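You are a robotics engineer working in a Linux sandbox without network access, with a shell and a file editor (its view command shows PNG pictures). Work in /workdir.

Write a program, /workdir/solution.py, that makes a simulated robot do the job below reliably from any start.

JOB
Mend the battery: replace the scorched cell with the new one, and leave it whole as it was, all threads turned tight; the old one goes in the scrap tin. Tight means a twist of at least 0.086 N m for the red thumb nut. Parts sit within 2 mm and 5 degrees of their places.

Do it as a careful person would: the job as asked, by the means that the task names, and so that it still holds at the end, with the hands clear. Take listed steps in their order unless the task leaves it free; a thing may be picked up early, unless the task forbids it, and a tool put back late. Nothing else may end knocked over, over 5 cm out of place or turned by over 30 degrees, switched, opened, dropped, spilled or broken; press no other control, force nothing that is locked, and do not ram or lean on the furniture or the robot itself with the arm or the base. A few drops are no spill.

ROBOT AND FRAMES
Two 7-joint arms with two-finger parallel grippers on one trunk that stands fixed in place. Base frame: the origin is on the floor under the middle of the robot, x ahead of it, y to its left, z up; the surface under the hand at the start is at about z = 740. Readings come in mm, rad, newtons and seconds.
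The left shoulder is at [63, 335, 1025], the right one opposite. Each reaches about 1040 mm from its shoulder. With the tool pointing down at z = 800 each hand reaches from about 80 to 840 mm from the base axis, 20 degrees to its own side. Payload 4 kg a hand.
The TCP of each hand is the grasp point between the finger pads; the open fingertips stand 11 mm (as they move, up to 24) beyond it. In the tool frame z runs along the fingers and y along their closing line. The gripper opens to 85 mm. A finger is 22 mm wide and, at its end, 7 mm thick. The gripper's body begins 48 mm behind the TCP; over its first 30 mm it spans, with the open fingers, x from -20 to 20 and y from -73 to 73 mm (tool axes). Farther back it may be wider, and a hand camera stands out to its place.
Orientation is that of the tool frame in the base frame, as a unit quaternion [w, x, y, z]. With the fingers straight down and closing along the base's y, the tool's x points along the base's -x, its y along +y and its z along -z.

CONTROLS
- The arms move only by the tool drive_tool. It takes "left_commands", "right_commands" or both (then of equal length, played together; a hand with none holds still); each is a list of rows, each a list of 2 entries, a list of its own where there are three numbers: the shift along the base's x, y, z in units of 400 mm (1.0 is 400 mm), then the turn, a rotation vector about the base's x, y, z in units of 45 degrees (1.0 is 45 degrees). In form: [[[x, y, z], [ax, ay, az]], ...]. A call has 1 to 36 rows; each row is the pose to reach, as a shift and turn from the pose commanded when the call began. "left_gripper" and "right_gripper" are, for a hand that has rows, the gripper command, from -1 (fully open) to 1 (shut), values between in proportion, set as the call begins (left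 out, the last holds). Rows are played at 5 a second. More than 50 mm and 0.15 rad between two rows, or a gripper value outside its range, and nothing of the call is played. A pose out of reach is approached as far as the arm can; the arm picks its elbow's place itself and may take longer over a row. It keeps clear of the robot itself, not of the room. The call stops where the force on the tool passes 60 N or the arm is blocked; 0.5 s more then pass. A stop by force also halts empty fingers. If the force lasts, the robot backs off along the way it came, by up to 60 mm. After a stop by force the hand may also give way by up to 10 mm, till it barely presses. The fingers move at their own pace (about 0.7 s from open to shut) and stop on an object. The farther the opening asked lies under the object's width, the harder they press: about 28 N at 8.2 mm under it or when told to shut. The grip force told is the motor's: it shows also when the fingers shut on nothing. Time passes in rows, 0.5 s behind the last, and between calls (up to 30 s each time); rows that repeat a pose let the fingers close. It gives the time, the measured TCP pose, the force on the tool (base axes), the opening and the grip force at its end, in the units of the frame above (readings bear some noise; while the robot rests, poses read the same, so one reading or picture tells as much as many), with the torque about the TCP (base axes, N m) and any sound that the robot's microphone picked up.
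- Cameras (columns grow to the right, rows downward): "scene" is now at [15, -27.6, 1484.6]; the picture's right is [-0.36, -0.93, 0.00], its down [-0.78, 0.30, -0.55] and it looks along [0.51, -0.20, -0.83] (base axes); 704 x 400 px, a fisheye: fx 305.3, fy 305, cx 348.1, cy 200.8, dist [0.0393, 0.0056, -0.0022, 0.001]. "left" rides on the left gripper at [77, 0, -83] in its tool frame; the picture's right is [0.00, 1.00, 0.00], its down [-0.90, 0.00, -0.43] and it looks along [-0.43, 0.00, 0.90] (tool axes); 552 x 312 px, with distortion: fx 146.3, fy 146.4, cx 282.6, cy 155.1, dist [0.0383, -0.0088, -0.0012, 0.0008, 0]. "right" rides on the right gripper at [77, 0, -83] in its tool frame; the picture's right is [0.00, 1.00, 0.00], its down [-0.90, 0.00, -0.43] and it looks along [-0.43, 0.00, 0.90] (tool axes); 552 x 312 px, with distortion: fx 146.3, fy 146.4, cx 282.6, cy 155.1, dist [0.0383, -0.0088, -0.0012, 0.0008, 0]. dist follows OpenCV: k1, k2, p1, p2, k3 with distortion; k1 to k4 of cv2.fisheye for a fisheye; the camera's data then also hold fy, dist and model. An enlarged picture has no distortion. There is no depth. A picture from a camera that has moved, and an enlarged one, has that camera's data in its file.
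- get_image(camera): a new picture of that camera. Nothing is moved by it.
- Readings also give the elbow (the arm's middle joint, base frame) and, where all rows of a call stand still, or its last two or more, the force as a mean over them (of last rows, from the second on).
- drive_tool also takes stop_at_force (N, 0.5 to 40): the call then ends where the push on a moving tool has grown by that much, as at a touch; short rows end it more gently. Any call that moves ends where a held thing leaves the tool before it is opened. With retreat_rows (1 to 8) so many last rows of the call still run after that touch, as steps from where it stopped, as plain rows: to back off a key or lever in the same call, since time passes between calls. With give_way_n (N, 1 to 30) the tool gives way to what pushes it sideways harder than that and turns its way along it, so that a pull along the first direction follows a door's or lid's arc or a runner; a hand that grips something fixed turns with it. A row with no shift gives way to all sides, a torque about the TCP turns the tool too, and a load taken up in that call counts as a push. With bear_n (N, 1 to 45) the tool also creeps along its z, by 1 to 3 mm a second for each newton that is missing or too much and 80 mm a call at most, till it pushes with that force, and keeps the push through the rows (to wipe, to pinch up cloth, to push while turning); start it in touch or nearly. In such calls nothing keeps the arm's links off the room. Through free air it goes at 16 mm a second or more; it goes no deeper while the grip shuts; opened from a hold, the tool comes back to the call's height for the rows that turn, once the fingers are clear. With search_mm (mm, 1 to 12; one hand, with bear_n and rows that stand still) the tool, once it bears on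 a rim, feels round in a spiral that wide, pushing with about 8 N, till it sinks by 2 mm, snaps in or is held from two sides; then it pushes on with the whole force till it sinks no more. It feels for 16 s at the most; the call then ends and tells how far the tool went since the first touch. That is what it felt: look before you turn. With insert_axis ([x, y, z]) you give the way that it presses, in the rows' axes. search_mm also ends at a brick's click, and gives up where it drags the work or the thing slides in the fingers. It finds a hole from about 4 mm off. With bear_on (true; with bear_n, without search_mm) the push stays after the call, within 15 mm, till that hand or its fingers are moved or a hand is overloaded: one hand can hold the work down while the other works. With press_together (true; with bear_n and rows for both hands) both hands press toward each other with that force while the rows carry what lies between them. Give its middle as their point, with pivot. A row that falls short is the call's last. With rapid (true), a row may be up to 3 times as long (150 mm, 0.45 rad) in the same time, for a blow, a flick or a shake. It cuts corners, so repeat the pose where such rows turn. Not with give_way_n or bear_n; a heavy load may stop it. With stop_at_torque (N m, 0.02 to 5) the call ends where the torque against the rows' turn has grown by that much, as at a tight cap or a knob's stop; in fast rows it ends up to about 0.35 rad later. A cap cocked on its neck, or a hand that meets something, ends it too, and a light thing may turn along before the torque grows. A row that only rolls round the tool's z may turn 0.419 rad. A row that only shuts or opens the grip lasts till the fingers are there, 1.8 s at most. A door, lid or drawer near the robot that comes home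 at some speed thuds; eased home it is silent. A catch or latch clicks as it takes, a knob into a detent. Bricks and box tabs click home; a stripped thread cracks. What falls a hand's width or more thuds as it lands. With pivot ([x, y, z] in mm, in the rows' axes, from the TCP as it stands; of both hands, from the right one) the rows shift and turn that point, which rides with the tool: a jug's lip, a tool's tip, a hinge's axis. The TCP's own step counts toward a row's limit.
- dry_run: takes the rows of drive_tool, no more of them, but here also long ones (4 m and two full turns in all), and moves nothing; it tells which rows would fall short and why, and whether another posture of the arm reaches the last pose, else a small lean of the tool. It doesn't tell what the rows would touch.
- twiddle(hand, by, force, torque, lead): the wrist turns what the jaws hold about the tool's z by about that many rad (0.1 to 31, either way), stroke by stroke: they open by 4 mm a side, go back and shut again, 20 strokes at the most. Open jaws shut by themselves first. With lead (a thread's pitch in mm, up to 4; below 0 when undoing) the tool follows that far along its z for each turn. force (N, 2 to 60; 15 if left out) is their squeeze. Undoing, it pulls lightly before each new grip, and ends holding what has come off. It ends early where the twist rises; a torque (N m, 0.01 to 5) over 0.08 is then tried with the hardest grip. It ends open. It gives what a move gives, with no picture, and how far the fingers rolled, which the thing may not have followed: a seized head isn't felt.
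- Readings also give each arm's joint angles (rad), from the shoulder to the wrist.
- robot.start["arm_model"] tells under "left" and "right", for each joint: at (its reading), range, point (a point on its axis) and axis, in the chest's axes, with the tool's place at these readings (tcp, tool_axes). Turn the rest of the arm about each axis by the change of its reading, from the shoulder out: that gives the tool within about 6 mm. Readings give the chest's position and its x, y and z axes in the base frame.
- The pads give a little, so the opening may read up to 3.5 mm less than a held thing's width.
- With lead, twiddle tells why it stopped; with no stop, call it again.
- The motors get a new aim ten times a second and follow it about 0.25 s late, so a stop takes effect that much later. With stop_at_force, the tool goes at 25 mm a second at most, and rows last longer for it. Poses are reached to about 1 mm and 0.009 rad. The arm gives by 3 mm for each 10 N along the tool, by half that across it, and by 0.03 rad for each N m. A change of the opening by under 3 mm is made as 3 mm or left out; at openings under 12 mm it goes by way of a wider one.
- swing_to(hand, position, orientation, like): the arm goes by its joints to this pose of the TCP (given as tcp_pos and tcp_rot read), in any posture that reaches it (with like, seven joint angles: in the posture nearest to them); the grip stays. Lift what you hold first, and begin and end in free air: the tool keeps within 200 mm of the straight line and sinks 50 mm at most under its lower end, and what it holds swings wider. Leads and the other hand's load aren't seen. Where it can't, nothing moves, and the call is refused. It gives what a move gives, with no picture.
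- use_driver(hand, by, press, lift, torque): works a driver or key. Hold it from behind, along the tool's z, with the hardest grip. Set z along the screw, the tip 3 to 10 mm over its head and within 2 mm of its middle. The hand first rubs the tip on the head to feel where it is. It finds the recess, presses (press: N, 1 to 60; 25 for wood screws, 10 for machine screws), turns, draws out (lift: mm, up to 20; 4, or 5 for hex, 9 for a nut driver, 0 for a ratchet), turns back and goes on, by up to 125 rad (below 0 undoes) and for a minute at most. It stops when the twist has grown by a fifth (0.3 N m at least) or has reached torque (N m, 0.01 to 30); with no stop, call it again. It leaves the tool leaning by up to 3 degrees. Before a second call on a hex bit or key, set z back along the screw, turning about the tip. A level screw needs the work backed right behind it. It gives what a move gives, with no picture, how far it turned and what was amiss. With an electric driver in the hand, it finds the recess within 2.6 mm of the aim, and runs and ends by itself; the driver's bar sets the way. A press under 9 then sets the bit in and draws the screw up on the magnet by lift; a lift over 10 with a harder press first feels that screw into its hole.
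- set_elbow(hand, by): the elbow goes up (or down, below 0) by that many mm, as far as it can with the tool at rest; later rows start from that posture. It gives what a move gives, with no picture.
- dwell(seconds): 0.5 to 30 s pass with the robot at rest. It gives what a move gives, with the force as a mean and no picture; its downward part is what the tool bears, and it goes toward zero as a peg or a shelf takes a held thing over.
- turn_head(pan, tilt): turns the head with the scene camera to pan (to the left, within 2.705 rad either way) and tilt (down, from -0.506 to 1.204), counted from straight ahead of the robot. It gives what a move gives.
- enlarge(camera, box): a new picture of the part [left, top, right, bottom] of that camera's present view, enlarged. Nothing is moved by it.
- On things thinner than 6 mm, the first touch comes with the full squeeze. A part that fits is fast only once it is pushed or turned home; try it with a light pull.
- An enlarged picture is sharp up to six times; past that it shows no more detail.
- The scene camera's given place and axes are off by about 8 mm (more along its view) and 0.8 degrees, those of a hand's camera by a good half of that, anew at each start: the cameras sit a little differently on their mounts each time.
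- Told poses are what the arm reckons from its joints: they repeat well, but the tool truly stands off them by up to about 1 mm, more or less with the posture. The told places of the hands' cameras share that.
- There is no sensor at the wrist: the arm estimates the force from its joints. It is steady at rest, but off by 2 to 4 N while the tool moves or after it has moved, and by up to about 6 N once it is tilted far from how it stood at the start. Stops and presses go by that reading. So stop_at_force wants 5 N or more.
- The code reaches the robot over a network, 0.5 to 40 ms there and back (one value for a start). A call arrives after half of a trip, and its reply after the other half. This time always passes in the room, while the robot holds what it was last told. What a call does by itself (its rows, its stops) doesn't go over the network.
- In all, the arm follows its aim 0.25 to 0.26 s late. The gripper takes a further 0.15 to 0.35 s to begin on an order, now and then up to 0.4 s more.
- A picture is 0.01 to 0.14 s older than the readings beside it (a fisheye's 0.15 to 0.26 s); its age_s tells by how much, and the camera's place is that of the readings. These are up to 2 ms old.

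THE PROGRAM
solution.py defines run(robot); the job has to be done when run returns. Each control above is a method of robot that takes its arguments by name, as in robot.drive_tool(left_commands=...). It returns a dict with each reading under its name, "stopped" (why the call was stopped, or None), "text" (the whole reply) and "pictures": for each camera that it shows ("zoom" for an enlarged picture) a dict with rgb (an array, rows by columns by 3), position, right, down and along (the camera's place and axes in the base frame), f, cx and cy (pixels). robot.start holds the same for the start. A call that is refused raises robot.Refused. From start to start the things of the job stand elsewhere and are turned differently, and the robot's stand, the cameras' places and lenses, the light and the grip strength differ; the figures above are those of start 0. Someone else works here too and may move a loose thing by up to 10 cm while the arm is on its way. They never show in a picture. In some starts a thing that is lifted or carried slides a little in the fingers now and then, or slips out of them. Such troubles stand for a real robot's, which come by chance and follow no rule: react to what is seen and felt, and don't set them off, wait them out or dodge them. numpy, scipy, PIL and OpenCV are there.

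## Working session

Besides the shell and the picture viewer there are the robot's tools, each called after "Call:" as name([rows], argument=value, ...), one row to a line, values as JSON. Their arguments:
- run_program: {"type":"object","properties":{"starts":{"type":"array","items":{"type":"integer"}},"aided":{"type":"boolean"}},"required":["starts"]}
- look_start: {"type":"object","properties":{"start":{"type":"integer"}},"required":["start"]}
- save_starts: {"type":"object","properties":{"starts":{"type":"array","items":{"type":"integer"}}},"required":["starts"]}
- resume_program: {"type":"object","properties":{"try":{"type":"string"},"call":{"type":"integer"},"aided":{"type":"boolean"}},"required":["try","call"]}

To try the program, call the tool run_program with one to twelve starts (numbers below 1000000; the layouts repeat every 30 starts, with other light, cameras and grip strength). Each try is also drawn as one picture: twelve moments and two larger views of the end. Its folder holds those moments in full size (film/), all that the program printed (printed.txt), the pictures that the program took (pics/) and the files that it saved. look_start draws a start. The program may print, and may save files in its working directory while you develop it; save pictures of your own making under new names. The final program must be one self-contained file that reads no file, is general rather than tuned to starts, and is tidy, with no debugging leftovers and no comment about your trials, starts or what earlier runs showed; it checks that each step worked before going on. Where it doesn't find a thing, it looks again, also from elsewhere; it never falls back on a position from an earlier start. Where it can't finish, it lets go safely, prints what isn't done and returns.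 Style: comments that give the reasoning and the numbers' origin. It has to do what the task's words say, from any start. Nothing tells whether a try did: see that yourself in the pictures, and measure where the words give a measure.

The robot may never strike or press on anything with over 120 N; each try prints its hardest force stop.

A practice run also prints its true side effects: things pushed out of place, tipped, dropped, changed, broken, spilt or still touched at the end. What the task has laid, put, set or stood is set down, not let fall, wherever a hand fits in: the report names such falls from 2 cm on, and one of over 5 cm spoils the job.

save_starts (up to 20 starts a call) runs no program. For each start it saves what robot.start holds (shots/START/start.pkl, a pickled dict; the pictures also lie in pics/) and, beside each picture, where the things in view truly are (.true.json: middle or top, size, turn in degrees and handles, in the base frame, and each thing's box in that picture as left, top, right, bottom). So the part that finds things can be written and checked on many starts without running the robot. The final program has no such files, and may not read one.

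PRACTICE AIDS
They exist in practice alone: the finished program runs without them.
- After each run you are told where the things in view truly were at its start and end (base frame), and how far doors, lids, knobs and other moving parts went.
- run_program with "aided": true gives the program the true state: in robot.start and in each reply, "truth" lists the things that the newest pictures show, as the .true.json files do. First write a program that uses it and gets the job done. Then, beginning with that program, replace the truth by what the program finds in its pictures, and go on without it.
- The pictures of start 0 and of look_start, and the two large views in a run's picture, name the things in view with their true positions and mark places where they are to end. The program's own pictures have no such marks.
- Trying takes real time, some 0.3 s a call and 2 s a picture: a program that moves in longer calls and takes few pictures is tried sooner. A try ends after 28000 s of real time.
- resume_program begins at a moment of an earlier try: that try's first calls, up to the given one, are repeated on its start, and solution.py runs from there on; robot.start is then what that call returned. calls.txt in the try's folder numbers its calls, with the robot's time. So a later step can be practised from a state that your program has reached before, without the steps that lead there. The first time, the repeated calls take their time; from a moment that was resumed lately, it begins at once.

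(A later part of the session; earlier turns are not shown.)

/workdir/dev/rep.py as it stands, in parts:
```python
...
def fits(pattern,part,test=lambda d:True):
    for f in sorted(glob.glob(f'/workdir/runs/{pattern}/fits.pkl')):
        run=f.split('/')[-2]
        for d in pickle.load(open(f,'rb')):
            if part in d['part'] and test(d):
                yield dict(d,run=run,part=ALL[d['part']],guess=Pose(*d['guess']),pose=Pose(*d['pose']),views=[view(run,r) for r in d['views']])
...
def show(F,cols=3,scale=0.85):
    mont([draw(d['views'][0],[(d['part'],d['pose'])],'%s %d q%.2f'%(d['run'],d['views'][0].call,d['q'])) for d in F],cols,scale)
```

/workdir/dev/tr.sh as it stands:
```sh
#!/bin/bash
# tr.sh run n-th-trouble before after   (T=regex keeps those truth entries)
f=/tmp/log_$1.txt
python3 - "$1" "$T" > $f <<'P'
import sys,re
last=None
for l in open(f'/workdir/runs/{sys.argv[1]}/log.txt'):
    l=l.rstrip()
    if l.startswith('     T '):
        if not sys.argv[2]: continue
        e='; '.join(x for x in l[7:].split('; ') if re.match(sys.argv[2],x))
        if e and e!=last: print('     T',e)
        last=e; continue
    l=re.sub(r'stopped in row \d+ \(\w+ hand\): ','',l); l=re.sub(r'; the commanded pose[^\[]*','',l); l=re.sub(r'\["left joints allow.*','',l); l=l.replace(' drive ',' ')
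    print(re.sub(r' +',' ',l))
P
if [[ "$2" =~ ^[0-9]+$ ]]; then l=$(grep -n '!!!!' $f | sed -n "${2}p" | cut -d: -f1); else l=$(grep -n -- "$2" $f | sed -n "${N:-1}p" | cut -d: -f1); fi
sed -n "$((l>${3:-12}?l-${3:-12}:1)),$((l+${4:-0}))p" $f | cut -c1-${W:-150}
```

Call:
run_program(starts=[0,1,3,9,10,12,13,14,23,32], aided=true)

```text
start 0: the program ran to its end; ended at 982 s after 670 calls; force stops 0; side effects: none; picture: runs/022_start0/film.png
truly, at the start (base frame, mm): battery case middle [400.0, -468.0, 772.0], turned -85.0 degrees; battery case lid middle [400.0, -468.0, 797.0], turned -85.0 degrees; cell middle [535.0, -355.0, 759.0], turned 88.0 degrees; red thumb nut middle [395.0, -406.0, 793.0], turned -85.0 degrees; red thumb nut middle [406.0, -530.0, 793.0], turned -85.0 degrees; scrap tin top [516.0, -570.0, 754.0], turned -133.0 degrees; mailer right front ear middle [338.0, -60.0, 741.0], turned to -0.0 degrees (shut 90.0, open 0.0); mailer right outer wall middle [425.0, -70.0, 741.0], turned to -0.0 degrees (shut 90.0, open 0.0); mailer front wall middle [337.0, 50.0, 741.0], turned to 0.0 degrees (shut 90.0, open 0.0); mailer middle [425.0, 50.0, 741.0], turned -90.0 degrees; mailer right wall top middle [425.0, -105.0, 741.0], turned to 0.0 degrees (shut 90.0, open 0.0); label middle [525.0, -190.0, 816.0], turned -90.0 degrees; mailer right inner wall middle [425.0, -139.0, 741.0], turned to 0.0 degrees (shut 90.0, open 0.0); mailer right back ear middle [512.0, -60.0, 741.0], turned to 0.0 degrees (shut 90.0, open 0.0); mailer back wall middle [513.0, 50.0, 741.0], turned to -0.0 degrees (shut 90.0, open 0.0); mailer left front ear middle [338.0, 160.0, 741.0], turned to -0.0 degrees (shut 90.0, open 0.0)
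truly, at the end (base frame, mm): battery case middle [385.0, -459.0, 772.0], turned -89.0 degrees; white clamp bar middle [385.0, -459.0, 779.0], turned -88.0 degrees; battery case lid middle [483.0, -440.0, 764.0], turned -89.0 degrees; cell middle [384.0, -423.0, 765.0], turned -89.0 degrees; cell middle [385.0, -459.0, 765.0], turned -90.0 degrees; cell middle [386.0, -495.0, 765.0], turned -89.0 degrees; red thumb nut middle [400.0, -586.0, 756.0], turned 89.0 degrees; red thumb nut middle [337.0, -575.0, 756.0], turned 61.0 degrees; scorched cell middle [516.0, -571.0, 763.0], turned 133.0 degrees; scrap tin top [515.0, -570.0, 754.0], turned -134.0 degrees; green kit board middle [464.0, -460.0, 748.0], turned -98.0 degrees; scrap tin middle [515.0, -570.0, 761.0], turned -134.0 degrees; label middle [525.0, -190.0, 816.0], turned -90.0 degrees; microcontroller middle [425.0, -212.0, 748.0], turned -4.0 degrees; label feeder middle [586.0, -190.0, 777.0], turned -90.0 degrees; battery leaflet middle [813.0, -434.0, 873.0], turned -85.0 degrees
truly, parts that move: mailer right front ear turns from 90 (shut) to 0 (open) degrees: -0 at the start, -0 to -0 on the way, -0 at the end; mailer right outer wall turns from 90 (shut) to 0 (open) degrees: -0 at the start, -0 to -0 on the way, -0 at the end; mailer front wall turns from 90 (shut) to 0 (open) degrees: 0 at the start, 0 to 0 on the way, 0 at the end; mailer right wall top turns from 90 (shut) to 0 (open) degrees: 0 at the start, 0 to 0 on the way, 0 at the end; mailer right inner wall turns from 90 (shut) to 0 (open) degrees: 0 at the start, 0 to 0 on the way, 0 at the end; mailer right back ear turns from 90 (shut) to 0 (open) degrees: 0 at the start, 0 to 0 on the way, 0 at the end; mailer back wall turns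 from 90 (shut) to 0 (open) degrees: -0 at the start, -0 to -0 on the way, -0 at the end; mailer left front ear turns from 90 (shut) to 0 (open) degrees: -0 at the start, -0 to -0 on the way, -0 at the end
put on the lid: the lid does not go over the studs
put on the lid: the lid does not go over the studs
put on the lid: it slipped out of the fingers
put on the lid: the lid does not go over the studs
put on the lid: the lid does not go over the studs
Not done: put on the lid; screw on the left nut; screw on the right nut; take the hands clear

start 1: the program ran to its end; ended at 1136 s after 544 calls; force stops 0; side effects: none; picture: runs/022_start1/film.png
truly, at the start (base frame, mm): battery case middle [404.0, -343.0, 772.0], turned -77.0 degrees; battery case lid middle [404.0, -343.0, 797.0], turned -77.0 degrees; cell middle [545.0, -385.0, 759.0], turned -144.0 degrees; red thumb nut middle [390.0, -283.0, 793.0], turned -77.0 degrees; red thumb nut middle [417.0, -404.0, 793.0], turned -77.0 degrees; scrap tin top [389.0, -548.0, 754.0], turned -42.0 degrees; label middle [475.0, -140.0, 816.0], turned -90.0 degrees; label feeder middle [536.0, -140.0, 777.0], turned -90.0 degrees; scrap tin middle [389.0, -548.0, 761.0], turned -42.0 degrees; mailer right lid wing middle [550.0, 0.0, 741.0], turned to 0.0 degrees (shut 90.0, open 0.0); green kit board middle [424.0, -421.0, 748.0], turned -102.0 degrees; mailer right back ear middle [462.0, -10.0, 741.0], turned to 0.0 degrees (shut 90.0, open 0.0); mailer right wall top middle [375.0, -55.0, 741.0], turned to 0.0 degrees (shut 90.0, open 0.0); mailer right inner wall middle [375.0, -89.0, 741.0], turned to 0.0 degrees (shut 90.0, open 0.0); mailer lid middle [549.0, 100.0, 741.0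], turned to -0.0 degrees (shut 90.0, open 0.0); mailer right outer wall middle [375.0, -20.0, 741.0], turned to -0.0 degrees (shut 90.0, open 0.0)
truly, at the end (base frame, mm): battery case middle [407.0, -344.0, 772.0], turned -81.0 degrees; battery case lid middle [408.0, -344.0, 797.0], turned -81.0 degrees; cell middle [407.0, -344.0, 765.0], turned -81.0 degrees; red thumb nut middle [397.0, -283.0, 793.0], turned -175.0 degrees; red thumb nut middle [417.0, -405.0, 793.0], turned -108.0 degrees; scorched cell middle [385.0, -551.0, 763.0], turned -131.0 degrees; scrap tin top [386.0, -551.0, 754.0], turned -41.0 degrees; green kit board middle [424.0, -421.0, 748.0], turned -102.0 degrees; scrap tin middle [386.0, -551.0, 761.0], turned -41.0 degrees; mailer middle [375.0, 100.0, 741.0], turned -90.0 degrees; mailer back wall middle [463.0, 100.0, 741.0], turned to -0.0 degrees (shut 90.0, open 0.0); mailer front wall middle [287.0, 100.0, 741.0], turned to 0.0 degrees (shut 90.0, open 0.0); mailer right outer wall middle [375.0, -20.0, 741.0], turned to -0.0 degrees (shut 90.0, open 0.0); mailer left outer wall middle [375.0, 220.0, 741.0], turned to -0.0 degrees (shut 90.0, open 0.0); mailer right back ear middle [462.0, -10.0, 741.0], turned to 0.0 degrees (shut 90.0, open 0.0); mailer left back ear middle [462.0, 210.0, 741.0], turned to 0.0 degrees (shut 90.0, open 0.0)
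truly, parts that move: mailer right lid wing turns from 90 (shut) to 0 (open) degrees: 0 at the start, 0 to 0 on the way, 0 at the end; mailer right back ear turns from 90 (shut) to 0 (open) degrees: 0 at the start, 0 to 0 on the way, 0 at the end; mailer right wall top turns from 90 (shut) to 0 (open) degrees: 0 at the start, 0 to 0 on the way, 0 at the end; mailer right inner wall turns from 90 (shut) to 0 (open) degrees: 0 at the start, 0 to 0 on the way, 0 at the end; mailer lid turns from 90 (shut) to 0 (open) degrees: -0 at the start, -0 to -0 on the way, -0 at the end; mailer right outer wall turns from 90 (shut) to 0 (open) degrees: -0 at the start, -0 to -0 on the way, -0 at the end; mailer back wall turns from 90 (shut) to 0 (open) degrees: -0 at the start, -0 to -0 on the way, -0 at the end; mailer front wall turns from 90 (shut) to 0 (open) degrees: 0 at the start, 0 to 0 on the way, 0 at the end
screw on the right nut: the fingers did not close on the right nut
The battery is mended.

start 3: the program ran to its end; ended at 585 s after 341 calls; force stops 0; side effects: none; picture: runs/022_start3/film.png
truly, at the start (base frame, mm): battery case middle [462.0, -510.0, 772.0], turned -86.0 degrees; battery case lid middle [462.0, -510.0, 797.0], turned -86.0 degrees; cell middle [527.0, -358.0, 759.0], turned -127.0 degrees; red thumb nut middle [457.0, -448.0, 793.0], turned -86.0 degrees; red thumb nut middle [466.0, -571.0, 793.0], turned -86.0 degrees; scrap tin top [583.0, -601.0, 754.0], turned 115.0 degrees; label middle [575.0, -240.0, 816.0], turned -90.0 degrees; mailer right outer wall middle [475.0, -120.0, 741.0], turned to -0.0 degrees (shut 90.0, open 0.0); mailer right front ear middle [388.0, -110.0, 741.0], turned to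 -0.0 degrees (shut 90.0, open 0.0); mailer right wall top middle [475.0, -155.0, 741.0], turned to 0.0 degrees (shut 90.0, open 0.0); mailer middle [475.0, 0.0, 741.0], turned -90.0 degrees; mailer right inner wall middle [475.0, -189.0, 741.0], turned to 0.0 degrees (shut 90.0, open 0.0); scrap tin middle [583.0, -601.0, 761.0], turned 115.0 degrees; mailer front wall middle [387.0, 0.0, 741.0], turned to 0.0 degrees (shut 90.0, open 0.0); mailer right back ear middle [562.0, -110.0, 741.0], turned to 0.0 degrees (shut 90.0, open 0.0); green kit board middle [522.0, -506.0, 748.0], turned -92.0 degrees
truly, at the end (base frame, mm): battery case middle [465.0, -503.0, 772.0], turned -86.0 degrees; white clamp bar middle [550.0, -474.0, 754.0], turned -86.0 degrees; battery case lid middle [463.0, -640.0, 764.0], turned -176.0 degrees; cell middle [462.0, -467.0, 765.0], turned -86.0 degrees; cell middle [472.0, -503.0, 778.0], turned -81.0 degrees; cell middle [467.0, -539.0, 765.0], turned -86.0 degrees; red thumb nut middle [446.0, -396.0, 756.0], turned 99.0 degrees; red thumb nut middle [599.0, -488.0, 756.0], turned 91.0 degrees; scorched cell middle [583.0, -602.0, 763.0], turned -154.0 degrees; scrap tin top [583.0, -601.0, 754.0], turned 115.0 degrees; green kit board middle [522.0, -506.0, 748.0], turned -92.0 degrees; scrap tin middle [583.0, -601.0, 761.0], turned 115.0 degrees; microcontroller middle [475.0, -262.0, 748.0], turned -4.0 degrees; label middle [575.0, -240.0, 816.0], turned -90.0 degrees; mailer left front ear middle [388.0, 110.0, 741.0], turned to -0.0 degrees (shut 90.0, open 0.0); label feeder middle [636.0, -240.0, 777.0], turned -90.0 degrees
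truly, parts that move: mailer right outer wall turns from 90 (shut) to 0 (open) degrees: -0 at the start, -0 to -0 on the way, -0 at the end; mailer right front ear turns from 90 (shut) to 0 (open) degrees: -0 at the start, -0 to -0 on the way, -0 at the end; mailer right wall top turns from 90 (shut) to 0 (open) degrees: 0 at the start, 0 to 0 on the way, 0 at the end; mailer right inner wall turns from 90 (shut) to 0 (open) degrees: 0 at the start, 0 to 0 on the way, 0 at the end; mailer front wall turns from 90 (shut) to 0 (open) degrees: 0 at the start, 0 to 0 on the way, 0 at the end; mailer right back ear turns from 90 (shut) to 0 (open) degrees: 0 at the start, 0 to 0 on the way, 0 at the end; mailer left front ear turns from 90 (shut) to 0 (open) degrees: -0 at the start, -0 to -0 on the way, -0 at the end; mailer left outer wall turns from 90 (shut) to 0 (open) degrees: -0 at the start, -0 to -0 on the way, -0 at the end
fit the new cell: the new cell does not sit in its clips
fit the new cell: the new cell does not sit in its clips
fit the new cell: the new cell does not sit in its clips
fit the new cell: the new cell does not sit in its clips
fit the new cell: the new cell does not sit in its clips
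Not done: fit the new cell; put on the clamp bar; put on the lid; screw on the left nut; screw on the right nut; take the hands clear

start 9: the program ran to its end; ended at 1119 s after 542 calls; force stops 0; side effects: none; picture: runs/022_start9/film.png
truly, at the start (base frame, mm): battery case middle [430.0, -461.0, 772.0], turned -96.0 degrees; battery case lid middle [430.0, -461.0, 797.0], turned -96.0 degrees; cell middle [497.0, -616.0, 759.0], turned 179.0 degrees; red thumb nut middle [436.0, -399.0, 793.0], turned -96.0 degrees; red thumb nut middle [423.0, -523.0, 793.0], turned -96.0 degrees; scrap tin top [588.0, -524.0, 754.0], turned -140.0 degrees; green kit board middle [474.0, -474.0, 748.0], turned -91.0 degrees; scrap tin middle [588.0, -524.0, 761.0], turned -140.0 degrees; label middle [525.0, -190.0, 816.0], turned -90.0 degrees; mailer right back ear middle [512.0, -60.0, 741.0], turned to 0.0 degrees (shut 90.0, open 0.0); mailer right lid wing middle [600.0, -50.0, 741.0], turned to 0.0 degrees (shut 90.0, open 0.0); mailer back wall middle [513.0, 50.0, 741.0], turned to -0.0 degrees (shut 90.0, open 0.0); mailer lid middle [599.0, 50.0, 741.0], turned to -0.0 degrees (shut 90.0, open 0.0); label feeder middle [586.0, -190.0, 777.0], turned -90.0 degrees; mailer right outer wall middle [425.0, -70.0, 741.0], turned to -0.0 degrees (shut 90.0, open 0.0); mailer middle [425.0, 50.0, 741.0], turned -90.0 degrees
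truly, at the end (base frame, mm): battery case middle [424.0, -451.0, 772.0], turned -95.0 degrees; battery case lid middle [424.0, -450.0, 797.0], turned -95.0 degrees; cell middle [424.0, -451.0, 765.0], turned -95.0 degrees; red thumb nut middle [429.0, -389.0, 793.0], turned 175.0 degrees; red thumb nut middle [418.0, -512.0, 793.0], turned 175.0 degrees; scorched cell middle [588.0, -523.0, 763.0], turned -51.0 degrees; scrap tin top [587.0, -523.0, 754.0], turned -141.0 degrees; green kit board middle [474.0, -473.0, 748.0], turned -91.0 degrees; scrap tin middle [587.0, -523.0, 761.0], turned -141.0 degrees; mailer front wall middle [337.0, 50.0, 741.0], turned to 0.0 degrees (shut 90.0, open 0.0); mailer left front ear middle [338.0, 160.0, 741.0], turned to -0.0 degrees (shut 90.0, open 0.0); mailer middle [425.0, 50.0, 741.0], turned -90.0 degrees; mailer left outer wall middle [425.0, 170.0, 741.0], turned to -0.0 degrees (shut 90.0, open 0.0); mailer left wall top middle [425.0, 205.0, 741.0], turned to 0.0 degrees (shut 90.0, open 0.0); mailer back wall middle [513.0, 50.0, 741.0], turned to -0.0 degrees (shut 90.0, open 0.0); mailer left inner wall middle [425.0, 239.0, 741.0], turned to 0.0 degrees (shut 90.0, open 0.0)
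truly, parts that move: mailer right back ear turns from 90 (shut) to 0 (open) degrees: 0 at the start, 0 to 0 on the way, 0 at the end; mailer right lid wing turns from 90 (shut) to 0 (open) degrees: 0 at the start, 0 to 0 on the way, 0 at the end; mailer back wall turns from 90 (shut) to 0 (open) degrees: -0 at the start, -0 to -0 on the way, -0 at the end; mailer lid turns from 90 (shut) to 0 (open) degrees: -0 at the start, -0 to -0 on the way, -0 at the end; mailer right outer wall turns from 90 (shut) to 0 (open) degrees: -0 at the start, -0 to -0 on the way, -0 at the end; mailer front wall turns from 90 (shut) to 0 (open) degrees: 0 at the start, 0 to 0 on the way, 0 at the end; mailer left front ear turns from 90 (shut) to 0 (open) degrees: -0 at the start, -0 to -0 on the way, -0 at the end; mailer left outer wall turns from 90 (shut) to 0 (open) degrees: -0 at the start, -0 to -0 on the way, -0 at the end
The battery is mended.

start 10: the program ran to its end; ended at 1137 s after 556 calls; force stops 0; side effects: none; picture: runs/022_start10/film.png
truly, at the start (base frame, mm): battery case middle [439.0, -497.0, 772.0], turned -66.0 degrees; battery case lid middle [439.0, -497.0, 797.0], turned -66.0 degrees; cell middle [539.0, -329.0, 759.0], turned 67.0 degrees; red thumb nut middle [413.0, -441.0, 793.0], turned -66.0 degrees; red thumb nut middle [464.0, -554.0, 793.0], turned -66.0 degrees; scrap tin top [598.0, -447.0, 754.0], turned -10.0 degrees; mailer right front ear middle [338.0, -60.0, 741.0], turned to -0.0 degrees (shut 90.0, open 0.0); mailer right outer wall middle [425.0, -70.0, 741.0], turned to -0.0 degrees (shut 90.0, open 0.0); mailer right wall top middle [425.0, -105.0, 741.0], turned to 0.0 degrees (shut 90.0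, open 0.0); mailer front wall middle [337.0, 50.0, 741.0], turned to 0.0 degrees (shut 90.0, open 0.0); mailer right inner wall middle [425.0, -139.0, 741.0], turned to 0.0 degrees (shut 90.0, open 0.0); label middle [525.0, -190.0, 816.0], turned -90.0 degrees; mailer middle [425.0, 50.0, 741.0], turned -90.0 degrees; mailer right back ear middle [512.0, -60.0, 741.0], turned to 0.0 degrees (shut 90.0, open 0.0); green kit board middle [498.0, -467.0, 748.0], turned -92.0 degrees; microcontroller middle [425.0, -212.0, 748.0], turned -4.0 degrees
truly, at the end (base frame, mm): battery case middle [440.0, -504.0, 772.0], turned -66.0 degrees; battery case lid middle [441.0, -505.0, 797.0], turned -66.0 degrees; cell middle [440.0, -504.0, 765.0], turned -66.0 degrees; red thumb nut middle [415.0, -448.0, 793.0], turned 159.0 degrees; red thumb nut middle [466.0, -561.0, 793.0], turned 174.0 degrees; scorched cell middle [598.0, -449.0, 763.0], turned -98.0 degrees; scrap tin top [598.0, -449.0, 754.0], turned -9.0 degrees; green kit board middle [498.0, -468.0, 748.0], turned -92.0 degrees; scrap tin middle [598.0, -449.0, 761.0], turned -9.0 degrees; mailer front wall middle [337.0, 50.0, 741.0], turned to 0.0 degrees (shut 90.0, open 0.0); mailer left front ear middle [338.0, 160.0, 741.0], turned to -0.0 degrees (shut 90.0, open 0.0); mailer middle [425.0, 50.0, 741.0], turned -90.0 degrees; mailer left outer wall middle [425.0, 170.0, 741.0], turned to -0.0 degrees (shut 90.0, open 0.0); mailer left wall top middle [425.0, 205.0, 741.0], turned to 0.0 degrees (shut 90.0, open 0.0); label middle [525.0, -190.0, 816.0], turned -90.0 degrees; mailer back wall middle [513.0, 50.0, 741.0], turned to -0.0 degrees (shut 90.0, open 0.0)
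truly, parts that move: mailer right front ear turns from 90 (shut) to 0 (open) degrees: -0 at the start, -0 to -0 on the way, -0 at the end; mailer right outer wall turns from 90 (shut) to 0 (open) degrees: -0 at the start, -0 to -0 on the way, -0 at the end; mailer right wall top turns from 90 (shut) to 0 (open) degrees: 0 at the start, 0 to 0 on the way, 0 at the end; mailer front wall turns from 90 (shut) to 0 (open) degrees: 0 at the start, 0 to 0 on the way, 0 at the end; mailer right inner wall turns from 90 (shut) to 0 (open) degrees: 0 at the start, 0 to 0 on the way, 0 at the end; mailer right back ear turns from 90 (shut) to 0 (open) degrees: 0 at the start, 0 to 0 on the way, 0 at the end; mailer left front ear turns from 90 (shut) to 0 (open) degrees: -0 at the start, -0 to -0 on the way, -0 at the end; mailer left outer wall turns from 90 (shut) to 0 (open) degrees: -0 at the start, -0 to -0 on the way, -0 at the end
fit the new cell: the new cell does not go into its clips
The battery is mended.

start 12: the program ran to its end; ended at 1172 s after 828 calls; force stops 0; side effects: none; picture: runs/022_start12/film.png
truly, at the start (base frame, mm): battery case middle [437.0, -553.0, 772.0], turned -105.0 degrees; battery case lid middle [437.0, -553.0, 797.0], turned -105.0 degrees; cell middle [590.0, -439.0, 759.0], turned -3.0 degrees; red thumb nut middle [453.0, -493.0, 793.0], turned -105.0 degrees; red thumb nut middle [421.0, -613.0, 793.0], turned -105.0 degrees; scrap tin top [448.0, -397.0, 754.0], turned -76.0 degrees; mailer front wall middle [337.0, 0.0, 741.0], turned to 0.0 degrees (shut 90.0, open 0.0); mailer middle [425.0, 0.0, 741.0], turned -90.0 degrees; mailer right front ear middle [338.0, -110.0, 741.0], turned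 to -0.0 degrees (shut 90.0, open 0.0); mailer right outer wall middle [425.0, -120.0, 741.0], turned to -0.0 degrees (shut 90.0, open 0.0); green kit board middle [470.0, -532.0, 748.0], turned -80.0 degrees; mailer right wall top middle [425.0, -155.0, 741.0], turned to 0.0 degrees (shut 90.0, open 0.0); mailer back wall middle [513.0, 0.0, 741.0], turned to -0.0 degrees (shut 90.0, open 0.0); mailer left front ear middle [338.0, 110.0, 741.0], turned to -0.0 degrees (shut 90.0, open 0.0); mailer right back ear middle [512.0, -110.0, 741.0], turned to 0.0 degrees (shut 90.0, open 0.0); scrap tin middle [448.0, -397.0, 761.0], turned -76.0 degrees
truly, at the end (base frame, mm): battery case middle [432.0, -554.0, 772.0], turned -110.0 degrees; white clamp bar middle [432.0, -555.0, 779.0], turned -110.0 degrees; battery case lid middle [335.0, -439.0, 764.0], turned -80.0 degrees; cell middle [444.0, -520.0, 765.0], turned -110.0 degrees; cell middle [431.0, -554.0, 765.0], turned -110.0 degrees; cell middle [419.0, -588.0, 765.0], turned -110.0 degrees; red thumb nut middle [391.0, -657.0, 756.0], turned 73.0 degrees; red thumb nut middle [395.0, -416.0, 756.0], turned 51.0 degrees; scorched cell middle [445.0, -399.0, 763.0], turned -170.0 degrees; scrap tin top [444.0, -398.0, 754.0], turned -77.0 degrees; scrap tin middle [444.0, -398.0, 761.0], turned -77.0 degrees; green kit board middle [470.0, -532.0, 748.0], turned -80.0 degrees; microcontroller middle [425.0, -262.0, 748.0], turned -4.0 degrees; label middle [525.0, -240.0, 816.0], turned -90.0 degrees; mailer right inner wall middle [425.0, -189.0, 741.0], turned to 0.0 degrees (shut 90.0, open 0.0); mailer right wall top middle [425.0, -155.0, 741.0], turned to 0.0 degrees (shut 90.0, open 0.0)
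truly, parts that move: mailer front wall turns from 90 (shut) to 0 (open) degrees: 0 at the start, 0 to 0 on the way, 0 at the end; mailer right front ear turns from 90 (shut) to 0 (open) degrees: -0 at the start, -0 to -0 on the way, -0 at the end; mailer right outer wall turns from 90 (shut) to 0 (open) degrees: -0 at the start, -0 to -0 on the way, -0 at the end; mailer right wall top turns from 90 (shut) to 0 (open) degrees: 0 at the start, 0 to 0 on the way, 0 at the end; mailer back wall turns from 90 (shut) to 0 (open) degrees: -0 at the start, -0 to -0 on the way, -0 at the end; mailer left front ear turns from 90 (shut) to 0 (open) degrees: -0 at the start, -0 to -0 on the way, -0 at the end; mailer right back ear turns from 90 (shut) to 0 (open) degrees: 0 at the start, 0 to 0 on the way, 0 at the end; mailer left outer wall turns from 90 (shut) to 0 (open) degrees: -0 at the start, -0 to -0 on the way, -0 at the end
put on the lid: the lid does not go over the studs
put on the lid: the lid does not go over the studs
put on the lid: the lid does not go over the studs
put on the lid: the lid does not go over the studs
put on the lid: the lid does not go over the studs
Not done: put on the lid; screw on the left nut; screw on the right nut; take the hands clear

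start 13: the program ran to its end; ended at 613 s after 352 calls; force stops 0; side effects: none; picture: runs/022_start13/film.png
truly, at the start (base frame, mm): battery case middle [395.0, -475.0, 772.0], turned -53.0 degrees; battery case lid middle [395.0, -475.0, 797.0], turned -53.0 degrees; cell middle [481.0, -320.0, 759.0], turned -162.0 degrees; red thumb nut middle [358.0, -425.0, 793.0], turned -53.0 degrees; red thumb nut middle [432.0, -525.0, 793.0], turned -53.0 degrees; scrap tin top [549.0, -430.0, 754.0], turned 37.0 degrees; label middle [475.0, -140.0, 816.0], turned -90.0 degrees; label feeder middle [536.0, -140.0, 777.0], turned -90.0 degrees; mailer right lid wing middle [550.0, 0.0, 741.0], turned to 0.0 degrees (shut 90.0, open 0.0); mailer right back ear middle [462.0, -10.0, 741.0], turned to 0.0 degrees (shut 90.0, open 0.0); mailer lid middle [549.0, 100.0, 741.0], turned to -0.0 degrees (shut 90.0, open 0.0); green kit board middle [443.0, -437.0, 748.0], turned -89.0 degrees; mailer leaflet middle [786.0, 100.0, 873.0], turned -90.0 degrees; mailer back wall middle [463.0, 100.0, 741.0], turned to -0.0 degrees (shut 90.0, open 0.0); mailer tuck flap middle [632.0, 100.0, 741.0], turned to -0.0 degrees (shut 90.0, open 0.0); scrap tin middle [549.0, -430.0, 761.0], turned 37.0 degrees
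truly, at the end (base frame, mm): battery case middle [396.0, -478.0, 772.0], turned -51.0 degrees; white clamp bar middle [489.0, -558.0, 754.0], turned -140.0 degrees; battery case lid middle [374.0, -330.0, 764.0], turned -5.0 degrees; cell middle [373.0, -450.0, 765.0], turned -51.0 degrees; cell middle [389.0, -473.0, 772.0], turned -4.0 degrees; cell middle [418.0, -506.0, 765.0], turned -51.0 degrees; red thumb nut middle [466.0, -414.0, 756.0], turned 101.0 degrees; red thumb nut middle [333.0, -545.0, 756.0], turned 63.0 degrees; scorched cell middle [550.0, -431.0, 763.0], turned -53.0 degrees; scrap tin top [550.0, -430.0, 754.0], turned 37.0 degrees; green kit board middle [443.0, -437.0, 748.0], turned -89.0 degrees; scrap tin middle [550.0, -430.0, 761.0], turned 37.0 degrees; mailer middle [375.0, 100.0, 741.0], turned -90.0 degrees; mailer front wall middle [287.0, 100.0, 741.0], turned to 0.0 degrees (shut 90.0, open 0.0); mailer back wall middle [463.0, 100.0, 741.0], turned to -0.0 degrees (shut 90.0, open 0.0); microcontroller middle [375.0, -162.0, 748.0], turned -4.0 degrees
truly, parts that move: mailer right lid wing turns from 90 (shut) to 0 (open) degrees: 0 at the start, 0 to 0 on the way, 0 at the end; mailer right back ear turns from 90 (shut) to 0 (open) degrees: 0 at the start, 0 to 0 on the way, 0 at the end; mailer lid turns from 90 (shut) to 0 (open) degrees: -0 at the start, -0 to -0 on the way, -0 at the end; mailer back wall turns from 90 (shut) to 0 (open) degrees: -0 at the start, -0 to -0 on the way, -0 at the end; mailer tuck flap turns from 90 (shut) to 0 (open) degrees: -0 at the start, -0 to -0 on the way, -0 at the end; mailer front wall turns from 90 (shut) to 0 (open) degrees: 0 at the start, 0 to 0 on the way, 0 at the end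; mailer left outer wall turns from 90 (shut) to 0 (open) degrees: -0 at the start, -0 to -0 on the way, -0 at the end; mailer right outer wall turns from 90 (shut) to 0 (open) degrees: -0 at the start, -0 to -0 on the way, -0 at the end
fit the new cell: the new cell does not sit in its clips
fit the new cell: the new cell does not sit in its clips
fit the new cell: the new cell does not sit in its clips
fit the new cell: the new cell does not sit in its clips
fit the new cell: the new cell does not sit in its clips
Not done: fit the new cell; put on the clamp bar; put on the lid; screw on the left nut; screw on the right nut; take the hands clear

start 14: the program ran to its end; ended at 708 s after 406 calls; force stops 0; side effects: none; picture: runs/022_start14/film.png
truly, at the start (base frame, mm): battery case middle [443.0, -512.0, 772.0], turned -72.0 degrees; battery case lid middle [443.0, -512.0, 797.0], turned -72.0 degrees; cell middle [488.0, -325.0, 759.0], turned 8.0 degrees; red thumb nut middle [424.0, -453.0, 793.0], turned -72.0 degrees; red thumb nut middle [463.0, -571.0, 793.0], turned -72.0 degrees; scrap tin top [583.0, -484.0, 754.0], turned -175.0 degrees; label middle [525.0, -190.0, 816.0], turned -90.0 degrees; mailer right back ear middle [512.0, -60.0, 741.0], turned to 0.0 degrees (shut 90.0, open 0.0); mailer back wall middle [513.0, 50.0, 741.0], turned to -0.0 degrees (shut 90.0, open 0.0); mailer right lid wing middle [600.0, -50.0, 741.0], turned to 0.0 degrees (shut 90.0, open 0.0); mailer lid middle [599.0, 50.0, 741.0], turned to -0.0 degrees (shut 90.0, open 0.0); label feeder middle [586.0, -190.0, 777.0], turned -90.0 degrees; mailer middle [425.0, 50.0, 741.0], turned -90.0 degrees; mailer right outer wall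 middle [425.0, -70.0, 741.0], turned to -0.0 degrees (shut 90.0, open 0.0); mailer tuck flap middle [682.0, 50.0, 741.0], turned to -0.0 degrees (shut 90.0, open 0.0); mailer right wall top middle [425.0, -105.0, 741.0], turned to 0.0 degrees (shut 90.0, open 0.0)
truly, at the end (base frame, mm): battery case middle [441.0, -513.0, 772.0], turned -72.0 degrees; white clamp bar middle [507.0, -623.0, 754.0], turned -162.0 degrees; battery case lid middle [536.0, -487.0, 786.0], turned -71.0 degrees; cell middle [430.0, -479.0, 765.0], turned -72.0 degrees; cell middle [490.0, -325.0, 759.0], turned 8.0 degrees; cell middle [452.0, -547.0, 765.0], turned -72.0 degrees; red thumb nut middle [407.0, -400.0, 756.0], turned 87.0 degrees; red thumb nut middle [391.0, -618.0, 756.0], turned 24.0 degrees; scorched cell middle [455.0, -365.0, 759.0], turned -132.0 degrees; scrap tin top [584.0, -484.0, 754.0], turned -174.0 degrees; green kit board middle [505.0, -479.0, 748.0], turned -88.0 degrees; scrap tin middle [584.0, -484.0, 761.0], turned -174.0 degrees; label middle [525.0, -190.0, 816.0], turned -90.0 degrees; microcontroller middle [425.0, -212.0, 748.0], turned -4.0 degrees; label feeder middle [586.0, -190.0, 777.0], turned -90.0 degrees; mailer right inner wall middle [425.0, -139.0, 741.0], turned to 0.0 degrees (shut 90.0, open 0.0)
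truly, parts that move: mailer right back ear turns from 90 (shut) to 0 (open) degrees: 0 at the start, 0 to 0 on the way, 0 at the end; mailer back wall turns from 90 (shut) to 0 (open) degrees: -0 at the start, -0 to -0 on the way, -0 at the end; mailer right lid wing turns from 90 (shut) to 0 (open) degrees: 0 at the start, 0 to 0 on the way, 0 at the end; mailer lid turns from 90 (shut) to 0 (open) degrees: -0 at the start, -0 to -0 on the way, -0 at the end; mailer right outer wall turns from 90 (shut) to 0 (open) degrees: -0 at the start, -0 to -0 on the way, -0 at the end; mailer tuck flap turns from 90 (shut) to 0 (open) degrees: -0 at the start, -0 to -0 on the way, -0 at the end; mailer right wall top turns from 90 (shut) to 0 (open) degrees: 0 at the start, 0 to 0 on the way, 0 at the end; mailer front wall turns from 90 (shut) to 0 (open) degrees: 0 at the start, 0 to 0 on the way, 0 at the end
put the scorched cell in the tin: the left hand did not find the case's rim
put the scorched cell in the tin: the scorched cell did not get to the tin's floor
put the scorched cell in the tin: the scorched cell did not get to the tin's floor
put the scorched cell in the tin: the scorched cell did not get to the tin's floor
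put the scorched cell in the tin: the scorched cell did not get to the tin's floor
Not done: put the scorched cell in the tin; fit the new cell; put on the clamp bar; put on the lid; screw on the left nut; screw on the right nut; take the hands clear

start 23: the program ran to its end; ended at 683 s after 338 calls; force stops 0; side effects: none; picture: runs/022_start23/film.png
truly, at the start (base frame, mm): battery case middle [410.0, -428.0, 772.0], turned -141.0 degrees; battery case lid middle [410.0, -428.0, 797.0], turned -141.0 degrees; cell middle [360.0, -565.0, 759.0], turned -43.0 degrees; red thumb nut middle [459.0, -389.0, 793.0], turned -141.0 degrees; red thumb nut middle [362.0, -467.0, 793.0], turned -141.0 degrees; scrap tin top [439.0, -626.0, 754.0], turned -111.0 degrees; scrap tin middle [439.0, -626.0, 761.0], turned -111.0 degrees; green kit board middle [442.0, -509.0, 748.0], turned -96.0 degrees; mailer back wall middle [513.0, 0.0, 741.0], turned to -0.0 degrees (shut 90.0, open 0.0); mailer lid middle [599.0, 0.0, 741.0], turned to -0.0 degrees (shut 90.0, open 0.0); mailer right back ear middle [512.0, -110.0, 741.0], turned to 0.0 degrees (shut 90.0, open 0.0); mailer left back ear middle [512.0, 110.0, 741.0], turned to 0.0 degrees (shut 90.0, open 0.0); mailer left lid wing middle [600.0, 100.0, 741.0], turned to 0.0 degrees (shut 90.0, open 0.0); mailer right lid wing middle [600.0, -100.0, 741.0], turned to 0.0 degrees (shut 90.0, open 0.0); mailer middle [425.0, 0.0, 741.0], turned -90.0 degrees; label middle [525.0, -240.0, 816.0], turned -90.0 degrees
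truly, at the end (base frame, mm): battery case middle [407.0, -424.0, 772.0], turned -140.0 degrees; white clamp bar middle [380.0, -608.0, 754.0], turned -125.0 degrees; battery case lid middle [500.0, -530.0, 764.0], turned -50.0 degrees; cell middle [435.0, -401.0, 765.0], turned -140.0 degrees; cell middle [362.0, -567.0, 759.0], turned -43.0 degrees; cell middle [380.0, -447.0, 765.0], turned -140.0 degrees; red thumb nut middle [352.0, -360.0, 756.0], turned 104.0 degrees; red thumb nut middle [330.0, -520.0, 756.0], turned 66.0 degrees; scorched cell middle [407.0, -424.0, 765.0], turned -140.0 degrees; scrap tin top [439.0, -626.0, 754.0], turned -111.0 degrees; green kit board middle [442.0, -509.0, 748.0], turned -96.0 degrees; microcontroller middle [425.0, -262.0, 748.0], turned -4.0 degrees; label middle [525.0, -240.0, 816.0], turned -90.0 degrees; scrap tin middle [439.0, -626.0, 761.0], turned -111.0 degrees; mailer right inner wall middle [425.0, -189.0, 741.0], turned to 0.0 degrees (shut 90.0, open 0.0); label feeder middle [586.0, -240.0, 777.0], turned -90.0 degrees
truly, parts that move: mailer back wall turns from 90 (shut) to 0 (open) degrees: -0 at the start, -0 to -0 on the way, -0 at the end; mailer lid turns from 90 (shut) to 0 (open) degrees: -0 at the start, -0 to -0 on the way, -0 at the end; mailer right back ear turns from 90 (shut) to 0 (open) degrees: 0 at the start, 0 to 0 on the way, 0 at the end; mailer left back ear turns from 90 (shut) to 0 (open) degrees: 0 at the start, 0 to 0 on the way, 0 at the end; mailer left lid wing turns from 90 (shut) to 0 (open) degrees: 0 at the start, 0 to 0 on the way, 0 at the end; mailer right lid wing turns from 90 (shut) to 0 (open) degrees: 0 at the start, 0 to 0 on the way, 0 at the end; mailer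 left front ear turns from 90 (shut) to 0 (open) degrees: -0 at the start, -0 to -0 on the way, -0 at the end; mailer left outer wall turns from 90 (shut) to 0 (open) degrees: -0 at the start, -0 to -0 on the way, -0 at the end
put the scorched cell in the tin: the left hand did not find the case's rim
put the scorched cell in the tin: the left hand did not find the case's rim
put the scorched cell in the tin: the left hand did not arrive: out of reach
put the scorched cell in the tin: the left hand did not find the case's rim
put the scorched cell in the tin: the left hand did not find the case's rim
Not done: put the scorched cell in the tin; fit the new cell; put on the clamp bar; put on the lid; screw on the left nut; screw on the right nut; take the hands clear

start 32: the program ran to its end; ended at 1253 s after 637 calls; force stops 0; side effects: none; picture: runs/022_start32/film.png
truly, at the start (base frame, mm): battery case middle [418.0, -406.0, 772.0], turned -102.0 degrees; battery case lid middle [418.0, -406.0, 797.0], turned -102.0 degrees; cell middle [574.0, -406.0, 759.0], turned -19.0 degrees; red thumb nut middle [431.0, -345.0, 793.0], turned -102.0 degrees; red thumb nut middle [405.0, -466.0, 793.0], turned -102.0 degrees; scrap tin top [411.0, -618.0, 754.0], turned -74.0 degrees; label middle [475.0, -190.0, 816.0], turned -90.0 degrees; mailer right lid wing middle [550.0, -50.0, 741.0], turned to 0.0 degrees (shut 90.0, open 0.0); label feeder middle [536.0, -190.0, 777.0], turned -90.0 degrees; mailer lid middle [549.0, 50.0, 741.0], turned to -0.0 degrees (shut 90.0, open 0.0); mailer right back ear middle [462.0, -60.0, 741.0], turned to 0.0 degrees (shut 90.0, open 0.0); mailer back wall middle [463.0, 50.0, 741.0], turned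 to -0.0 degrees (shut 90.0, open 0.0); mailer leaflet middle [786.0, 50.0, 873.0], turned -90.0 degrees; mailer tuck flap middle [632.0, 50.0, 741.0], turned to -0.0 degrees (shut 90.0, open 0.0); green kit board middle [439.0, -479.0, 748.0], turned -91.0 degrees; scrap tin middle [411.0, -618.0, 761.0], turned -74.0 degrees
truly, at the end (base frame, mm): battery case middle [427.0, -396.0, 772.0], turned -104.0 degrees; battery case lid middle [428.0, -396.0, 797.0], turned -104.0 degrees; cell middle [427.0, -396.0, 765.0], turned -104.0 degrees; red thumb nut middle [442.0, -336.0, 793.0], turned -158.0 degrees; red thumb nut middle [412.0, -456.0, 793.0], turned 159.0 degrees; scorched cell middle [409.0, -620.0, 763.0], turned 16.0 degrees; scrap tin top [412.0, -618.0, 754.0], turned -74.0 degrees; green kit board middle [439.0, -479.0, 748.0], turned -91.0 degrees; scrap tin middle [412.0, -618.0, 761.0], turned -74.0 degrees; mailer middle [375.0, 50.0, 741.0], turned -90.0 degrees; mailer left outer wall middle [375.0, 170.0, 741.0], turned to -0.0 degrees (shut 90.0, open 0.0); mailer front wall middle [287.0, 50.0, 741.0], turned to 0.0 degrees (shut 90.0, open 0.0); mailer back wall middle [463.0, 50.0, 741.0], turned to -0.0 degrees (shut 90.0, open 0.0); mailer left wall top middle [375.0, 205.0, 741.0], turned to 0.0 degrees (shut 90.0, open 0.0); mailer left back ear middle [462.0, 160.0, 741.0], turned to 0.0 degrees (shut 90.0, open 0.0); mailer left front ear middle [288.0, 160.0, 741.0], turned to -0.0 degrees (shut 90.0, open 0.0)
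truly, parts that move: mailer right lid wing turns from 90 (shut) to 0 (open) degrees: 0 at the start, 0 to 0 on the way, 0 at the end; mailer lid turns from 90 (shut) to 0 (open) degrees: -0 at the start, -0 to -0 on the way, -0 at the end; mailer right back ear turns from 90 (shut) to 0 (open) degrees: 0 at the start, 0 to 0 on the way, 0 at the end; mailer back wall turns from 90 (shut) to 0 (open) degrees: -0 at the start, -0 to -0 on the way, -0 at the end; mailer tuck flap turns from 90 (shut) to 0 (open) degrees: -0 at the start, -0 to -0 on the way, -0 at the end; mailer left outer wall turns from 90 (shut) to 0 (open) degrees: -0 at the start, -0 to -0 on the way, -0 at the end; mailer front wall turns from 90 (shut) to 0 (open) degrees: 0 at the start, 0 to 0 on the way, 0 at the end; mailer left front ear turns from 90 (shut) to 0 (open) degrees: -0 at the start, -0 to -0 on the way, -0 at the end
put on the clamp bar: the clamp bar does not go over the studs
The battery is mended.
```

```bash
cd /workdir; python3 dev/slides.py $(cd runs; ls -d 022_*) | cut -c1-170 | awk '{k=$0; sub(/call [0-9]+ t[0-9]+/,"",k); if(/^022/)c=0; if(c++<9)print}'; W=150 T='lid|case' dev/tr.sh 022_start12 '==== 8' 0 44
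```

```text
022_start0
  call 450 t731 [8 put on the lid attempt 1] lid in hand [ 0.1 -0.4 17.9  0. ] -> [ 0.5 -0.1 23.8  0. ] z856
  call 501 t783 [8 put on the lid attempt 1] lid in hand [-0.2  0.2 24.3  0. ] -> [-0.3 -0.4 28.1  0. ] z836
  call 504 t787 [8 put on the lid attempt 1] lid LOST z856
  call 504 t787 [8 put on the lid attempt 1] lid moved [ 384. -465.  827.] y-89 -> [ 487. -440.  775.] y-89 t8
  call 652 t960 [8 put on the lid attempt 4] lid in hand [ 0.9 -0.9 18.2  0. ] -> [ 0.8 -0.6 24.8  1. ] z856
022_start1
  call 386 t658 [9 screw on the left nut att] nut in hand [-0.6 -0.3 20.3  0. ] -> [-0.9  0.8 21.1  3. ] z824
  call 388 t660 [9 screw on the left nut att] nut in hand [-0.9  0.8 21.1  3. ] -> [-0.6  0.4 20.7  0. ] z819
022_start10

022_start12
  call 245 t420 [4 take off the clamp bar at] lid moved [ 535. -586.  764.] y-107 -> [ 530. -547.  764.] y-107 t0
  call 426 t703 [8 put on the lid attempt 0] lid in hand [-0.   0.2 19.3  0. ] -> [-0.1 -0.2 22.1  0. ] z856
  call 605 t914 [8 put on the lid attempt 2] lid in hand [-0.   0.4 17.8  0. ] -> [-0.5 -0.6 22.   0. ] z856
  call 627 t938 [8 put on the lid attempt 2] lid in hand [ 0.1 -0.  22.1  0. ] -> [ 0.3 -0.7 25.9  0. ] z856
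  call 702 t1026 [8 put on the lid attempt 3] lid in hand [-0.1  0.5 18.3  0. ] -> [-0.1 -0.5 24.   0. ] z832
  call 766 t1103 [8 put on the lid attempt 4] lid in hand [ 0.2 -0.1 18.4  0. ] -> [-0.3 -0.2 22.3  0. ] z856
  call 799 t1138 [8 put on the lid attempt 4] lid in hand [-0.3  0.2 21.7  0. ] -> [-0.1 -0.1 25.   0. ] z856
  call 810 t1149 [8 put on the lid attempt 4] lid in hand [-0.6  0.3 24.6  0. ] -> [-0.3 -0.6 30.7  0. ] z856
022_start13

022_start14
  call 233 t404 [3 take off the lid attempt] lid in hand [-0.1  0.5 17.8  0. ] -> [-0.5  0.1 17.9  3. ] z799
  call 374 t657 [5 put the scorched cell in] old in hand [ 6.7 -0.1 21.8 43. ] -> [ 7.4  0.4 22.8 46. ] z794
022_start23

022_start3

022_start32
  call 288 t516 [5 put the scorched cell in] old in hand [-0.7  0.1 18.6  0. ] -> [-0.1 -0.7 19.1  3. ] z856
  call 576 t1047 [10 screw on the right nut a] nut in hand [-1.2 -0.8 18.6  4. ] -> [-1.  -0.2 18.1  0. ] z816
022_start9

==== 8 put on the lid attempt 0 call 408 t 680.6
 > find lid
 409 682s r 535.4 -586.3 855.6 y73.0 t0.1 w85.3 F [-0.9 -0.7 -0.6] j7 -75 ey -453
 fit lid [410] 516.6 -589.5 750.0 y-110.6 t0.0 d [ 8.5 -16.7 0. ] q0.45
 411 683s r 515.8 -589.2 855.7 y69.6 t0.2 w85.3 F [-1.1 -0.2 -1.2] j7 -76 ey -451
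 fit lid [412] 512.9 -598.9 750.0 y-110.8 t0.0 d [10.1 -0.2 0. ] q0.40
 413 684s r 513.4 -599.4 855.9 y69.1 t0.2 w85.3 F [ 0.4 -1.2 -1.6] j7 -76 ey -456
 fit lid [414] 508.1 -613.8 750.0 y-110.8 t0.0 d [15.6 0.8 0. ] q0.35
 > survey
 415 687s r 424.0 -433.9 1020.7 y90.2 t0.2 w85.3 F [-1.5 -0.4 -1. ] j7 -74 ey -359
 417 688s r 424.5 -574.9 1019.1 y90.0 t0.1 w85.3 F [-0.4 -0.1 0.2] j7 -54 ey -404
 fit board [416, 418] 462.3 -537.3 750.0 y5.7 t0.0 d [-6.3 -0.3 0. ] q0.59
 419 691s r 526.3 -555.6 855.7 y74.7 t0.1 w85.3 F [ 0.3 -0.6 -0.6] j7 -75 ey -434
 fit lid [420] 530.1 -547.5 750.0 y-110.5 t0.0 d [-9.2 1.8 0. ] q0.88
 < find 530.1 -547.5 750.0 y-110.5 t0.0
 > pick lid 530.1 -547.5 750.0 y-110.5 t0.0
 421 692s r 529.7 -547.9 856.4 y69.8 t0.2 w27.3 F [-0.2 -0.7 -0.8] j7 -80 ey -426
 422 696s r 529.8 -547.7 792.1 y69.4 t0.5 w27.3 F [0. 0.5 1. ] j7 -79 ey -435 g9.0
 423 698s r 530.7 -547.1 782.8 y69.4 t0.1 w27.3 F [-1. 0.2 0.5] j7 -79 ey -439 g9.0
     T case 431 -554 772 y-110 t0; lid 531 -547 764 y-111 t0
 424 699s r 530.7 -547.2 782.8 y69.4 t0.1 w13.9 F [-1. 0.2 1. ] j7 -79 ey -439
     T case 431 -554 772 y-110 t0; lid 530 -547 787 y-111 t0
 425 702s r 530.2 -547.1 806.3 y69.4 t0.1 w13.9 F [ 0.8 -0.4 -1.4] j7 -79 ey -434
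     T case 431 -554 772 y-110 t0; lid 531 -547 834 y-111 t0
 426 703s r 530.8 -547.0 856.1 y69.4 t0.2 w13.9 F [-0.2 -0.8 -0.7] j7 -81 ey -428
 > find case
     T case 431 -554 772 y-110 t0; lid 330 -509 834 y-114 t0
 427 705s r 329.6 -509.3 855.9 y66.0 t0.3 w13.9 F [ 0.4 -1.1 -0.6] j7 -74 ey -397
 fit case [428] 427.5 -561.2 750.0 y-114.1 t0.0 d [7.1 0.2 0. ] q0.76
 < find 427.5 -561.2 750.0 y-114.1 t0.0
     T case 431 -554 772 y-110 t0; lid 428 -561 834 y-114 t0
 429 706s r 427.4 -561.3 855.7 y66.0 t0.1 w13.9 F [-0.5 -1. -0.2] j7 -75 ey -429
 > check_grasp
 fit lid [430] 424.1 -562.2 822.0 y-113.8 t0.2 d [ 1.7 -2.7 -0.9] q0.32
 fit lid [430] 426.8 -562.1 819.5 y-117.9 t0.2 d [ 0.5 -0.3 -3.4] q0.88
 < check_grasp True
 grasp [ 1. 0.3 36.2] [0.1 0.1 3.9]
 > lower 427.5 -561.2 783.0 y-114.1 t0.0
     T case 431 -554 772 y-110 t0; lid 429 -560 835 y-110 t0
 431 707s r 428.5 -560.3 856.3 y69.5 t0.4 w13.9 F [-0.6 -0.4 -0.4] j7 -73 ey -430
     T case 431 -554 772 y-110 t0; lid 428 -561 818 y-110 t0
 432 709s r 427.7 -560.8 839.3 y69.9 t0.0 w13.9 F [-0.5 -0.2 -1.2] j7 -72 ey -436 g9.0
     T case 431 -554 772 y-110 t0; lid 429 -560 815 y-110 t0
 433 710s r 428.6 -560.2 836.2 y69.9 t0.0 w13.9 F [-0.5 0.1 -1.3] j7 -72 ey -436 g9.0
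     T case 431 -554 772 y-110 t0; lid 428 -561 811 y-111 t0
```

```bash
cd /workdir && W=150 T='lid' dev/tr.sh 022_start12 '^ 245 ' 12 2; W=150 T='lid|case' dev/tr.sh 022_start0 '==== 8' 0 40 | grep -v "^ [0-9]"; cat > dev/t5.py <<'P'
exec(open('/workdir/dev/rep.py').read())
F=[]
for r in ('022_start12','022_start0','022_start32'):
    c=pickle.load(open(f'runs/{r}/state8.pkl','rb'))['call']
    F+=list(fits(r,'case',lambda d:d['views'][0][0]>c))[:1]+list(fits(r,'lid',lambda d:d['views'][0][0]>c and d['slack'][2]>0))[:1]+list(fits(r,'lid',lambda d:d['views'][0][0]>c))[:1]
show(F,3,0.95)
P
python3 dev/t5.py
```

```text
 238 412s r 423.5 -434.5 1019.3 y90.3 t0.2 w85.3 F [-0.7 -0.8 0.2] j7 -78 ey -379
 240 414s r 425.3 -575.2 1020.4 y89.8 t0.2 w85.3 F [-0.3 0. -0.4] j7 -61 ey -434
 fit board [239, 241] 464.1 -536.9 750.0 y5.7 t0.0 d [-4.2 -0.3 0. ] q0.56
 > find case
 242 416s r 431.5 -550.5 855.8 y73.2 t0.1 w85.3 F [-0.1 -1.1 0.2] j7 -82 ey -463
 fit case [243] 430.9 -552.1 750.0 y-110.6 t0.0 d [ 0.9 -0.3 0. ] q0.99
 < find 430.9 -552.1 750.0 y-110.6 t0.0
 > parking clamp bar
 < parking 346.0 -522.0 750.0 y-95.6 t0.0
 > pick clamp bar 430.9 -552.1 775.0 y-110.6 t0.0
 244 417s r 430.5 -552.6 855.6 y69.5 t0.1 w27.3 F [-1.1 -0.6 -0.5] j7 -85 ey -461
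     T lid 530 -547 764 y-107 t0
 245 420s r 430.7 -551.4 811.3 y69.5 t0.1 w27.3 F [ 1. 0.5 -0.1] j7 -85 ey -475 g9.0
 246 422s r 431.2 -552.6 800.7 y69.5 t0.1 w27.3 F [-0.3 0.1 -0.1] j7 -85 ey -479 g9.0
 247 423s r 431.2 -552.1 801.1 y69.5 t0.3 w13.9 F [-0.2 0.5 -0.3] j7 -85 ey -480
==== 8 put on the lid attempt 0 call 348 t 605.1
 > find lid
 fit lid [350] 529.8 -465.5 750.0 y-179.5 t0.0 d [ 0.7 -0.7 0. ] q0.91
 < find 529.8 -465.5 750.0 y-179.5 t0.0
 > pick lid 529.8 -465.5 750.0 y-179.5 t0.0
     T case 385 -459 772 y-89 t0; lid 530 -464 764 y-179 t0
     T case 385 -459 772 y-89 t0; lid 530 -465 788 y-179 t0
     T case 385 -459 772 y-89 t0; lid 530 -465 838 y-179 t0
 > find case
     T case 385 -459 772 y-89 t0; lid 275 -455 838 y-92 t0
 fit case [358] 383.3 -465.1 750.0 y-92.0 t0.0 d [ 5.7 -0.5 0. ] q0.94
 < find 383.3 -465.1 750.0 y-92.0 t0.0
     T case 385 -459 772 y-89 t0; lid 384 -464 838 y-92 t0
 > check_grasp
 fit lid [360] 382.1 -465.1 824.9 y-91.8 t0.4 d [ 0.6 -1.7 0.6] q0.33
 fit lid [360] 383.3 -464.6 823.9 y-94.9 t0.8 d [ 0.1 -0.5 -0.4] q0.97
 < check_grasp True
 grasp [-0.1 0.5 32.2] [-0.3 -0.7 3.1]
 > lower 383.3 -465.1 783.0 y-92.0 t0.0
     T case 385 -459 772 y-89 t0; lid 384 -465 838 y-89 t1
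     T case 385 -459 772 y-89 t0; lid 384 -465 818 y-89 t1
     T case 385 -459 772 y-89 t0; lid 384 -464 813 y-89 t0
     T case 385 -459 772 y-89 t0; lid 384 -465 812 y-89 t1
     T case 385 -459 772 y-89 t0; lid 384 -465 808 y-89 t1
     T case 385 -459 772 y-89 t0; lid 384 -465 808 y-89 t0
 < lower 10.202101700364551
```

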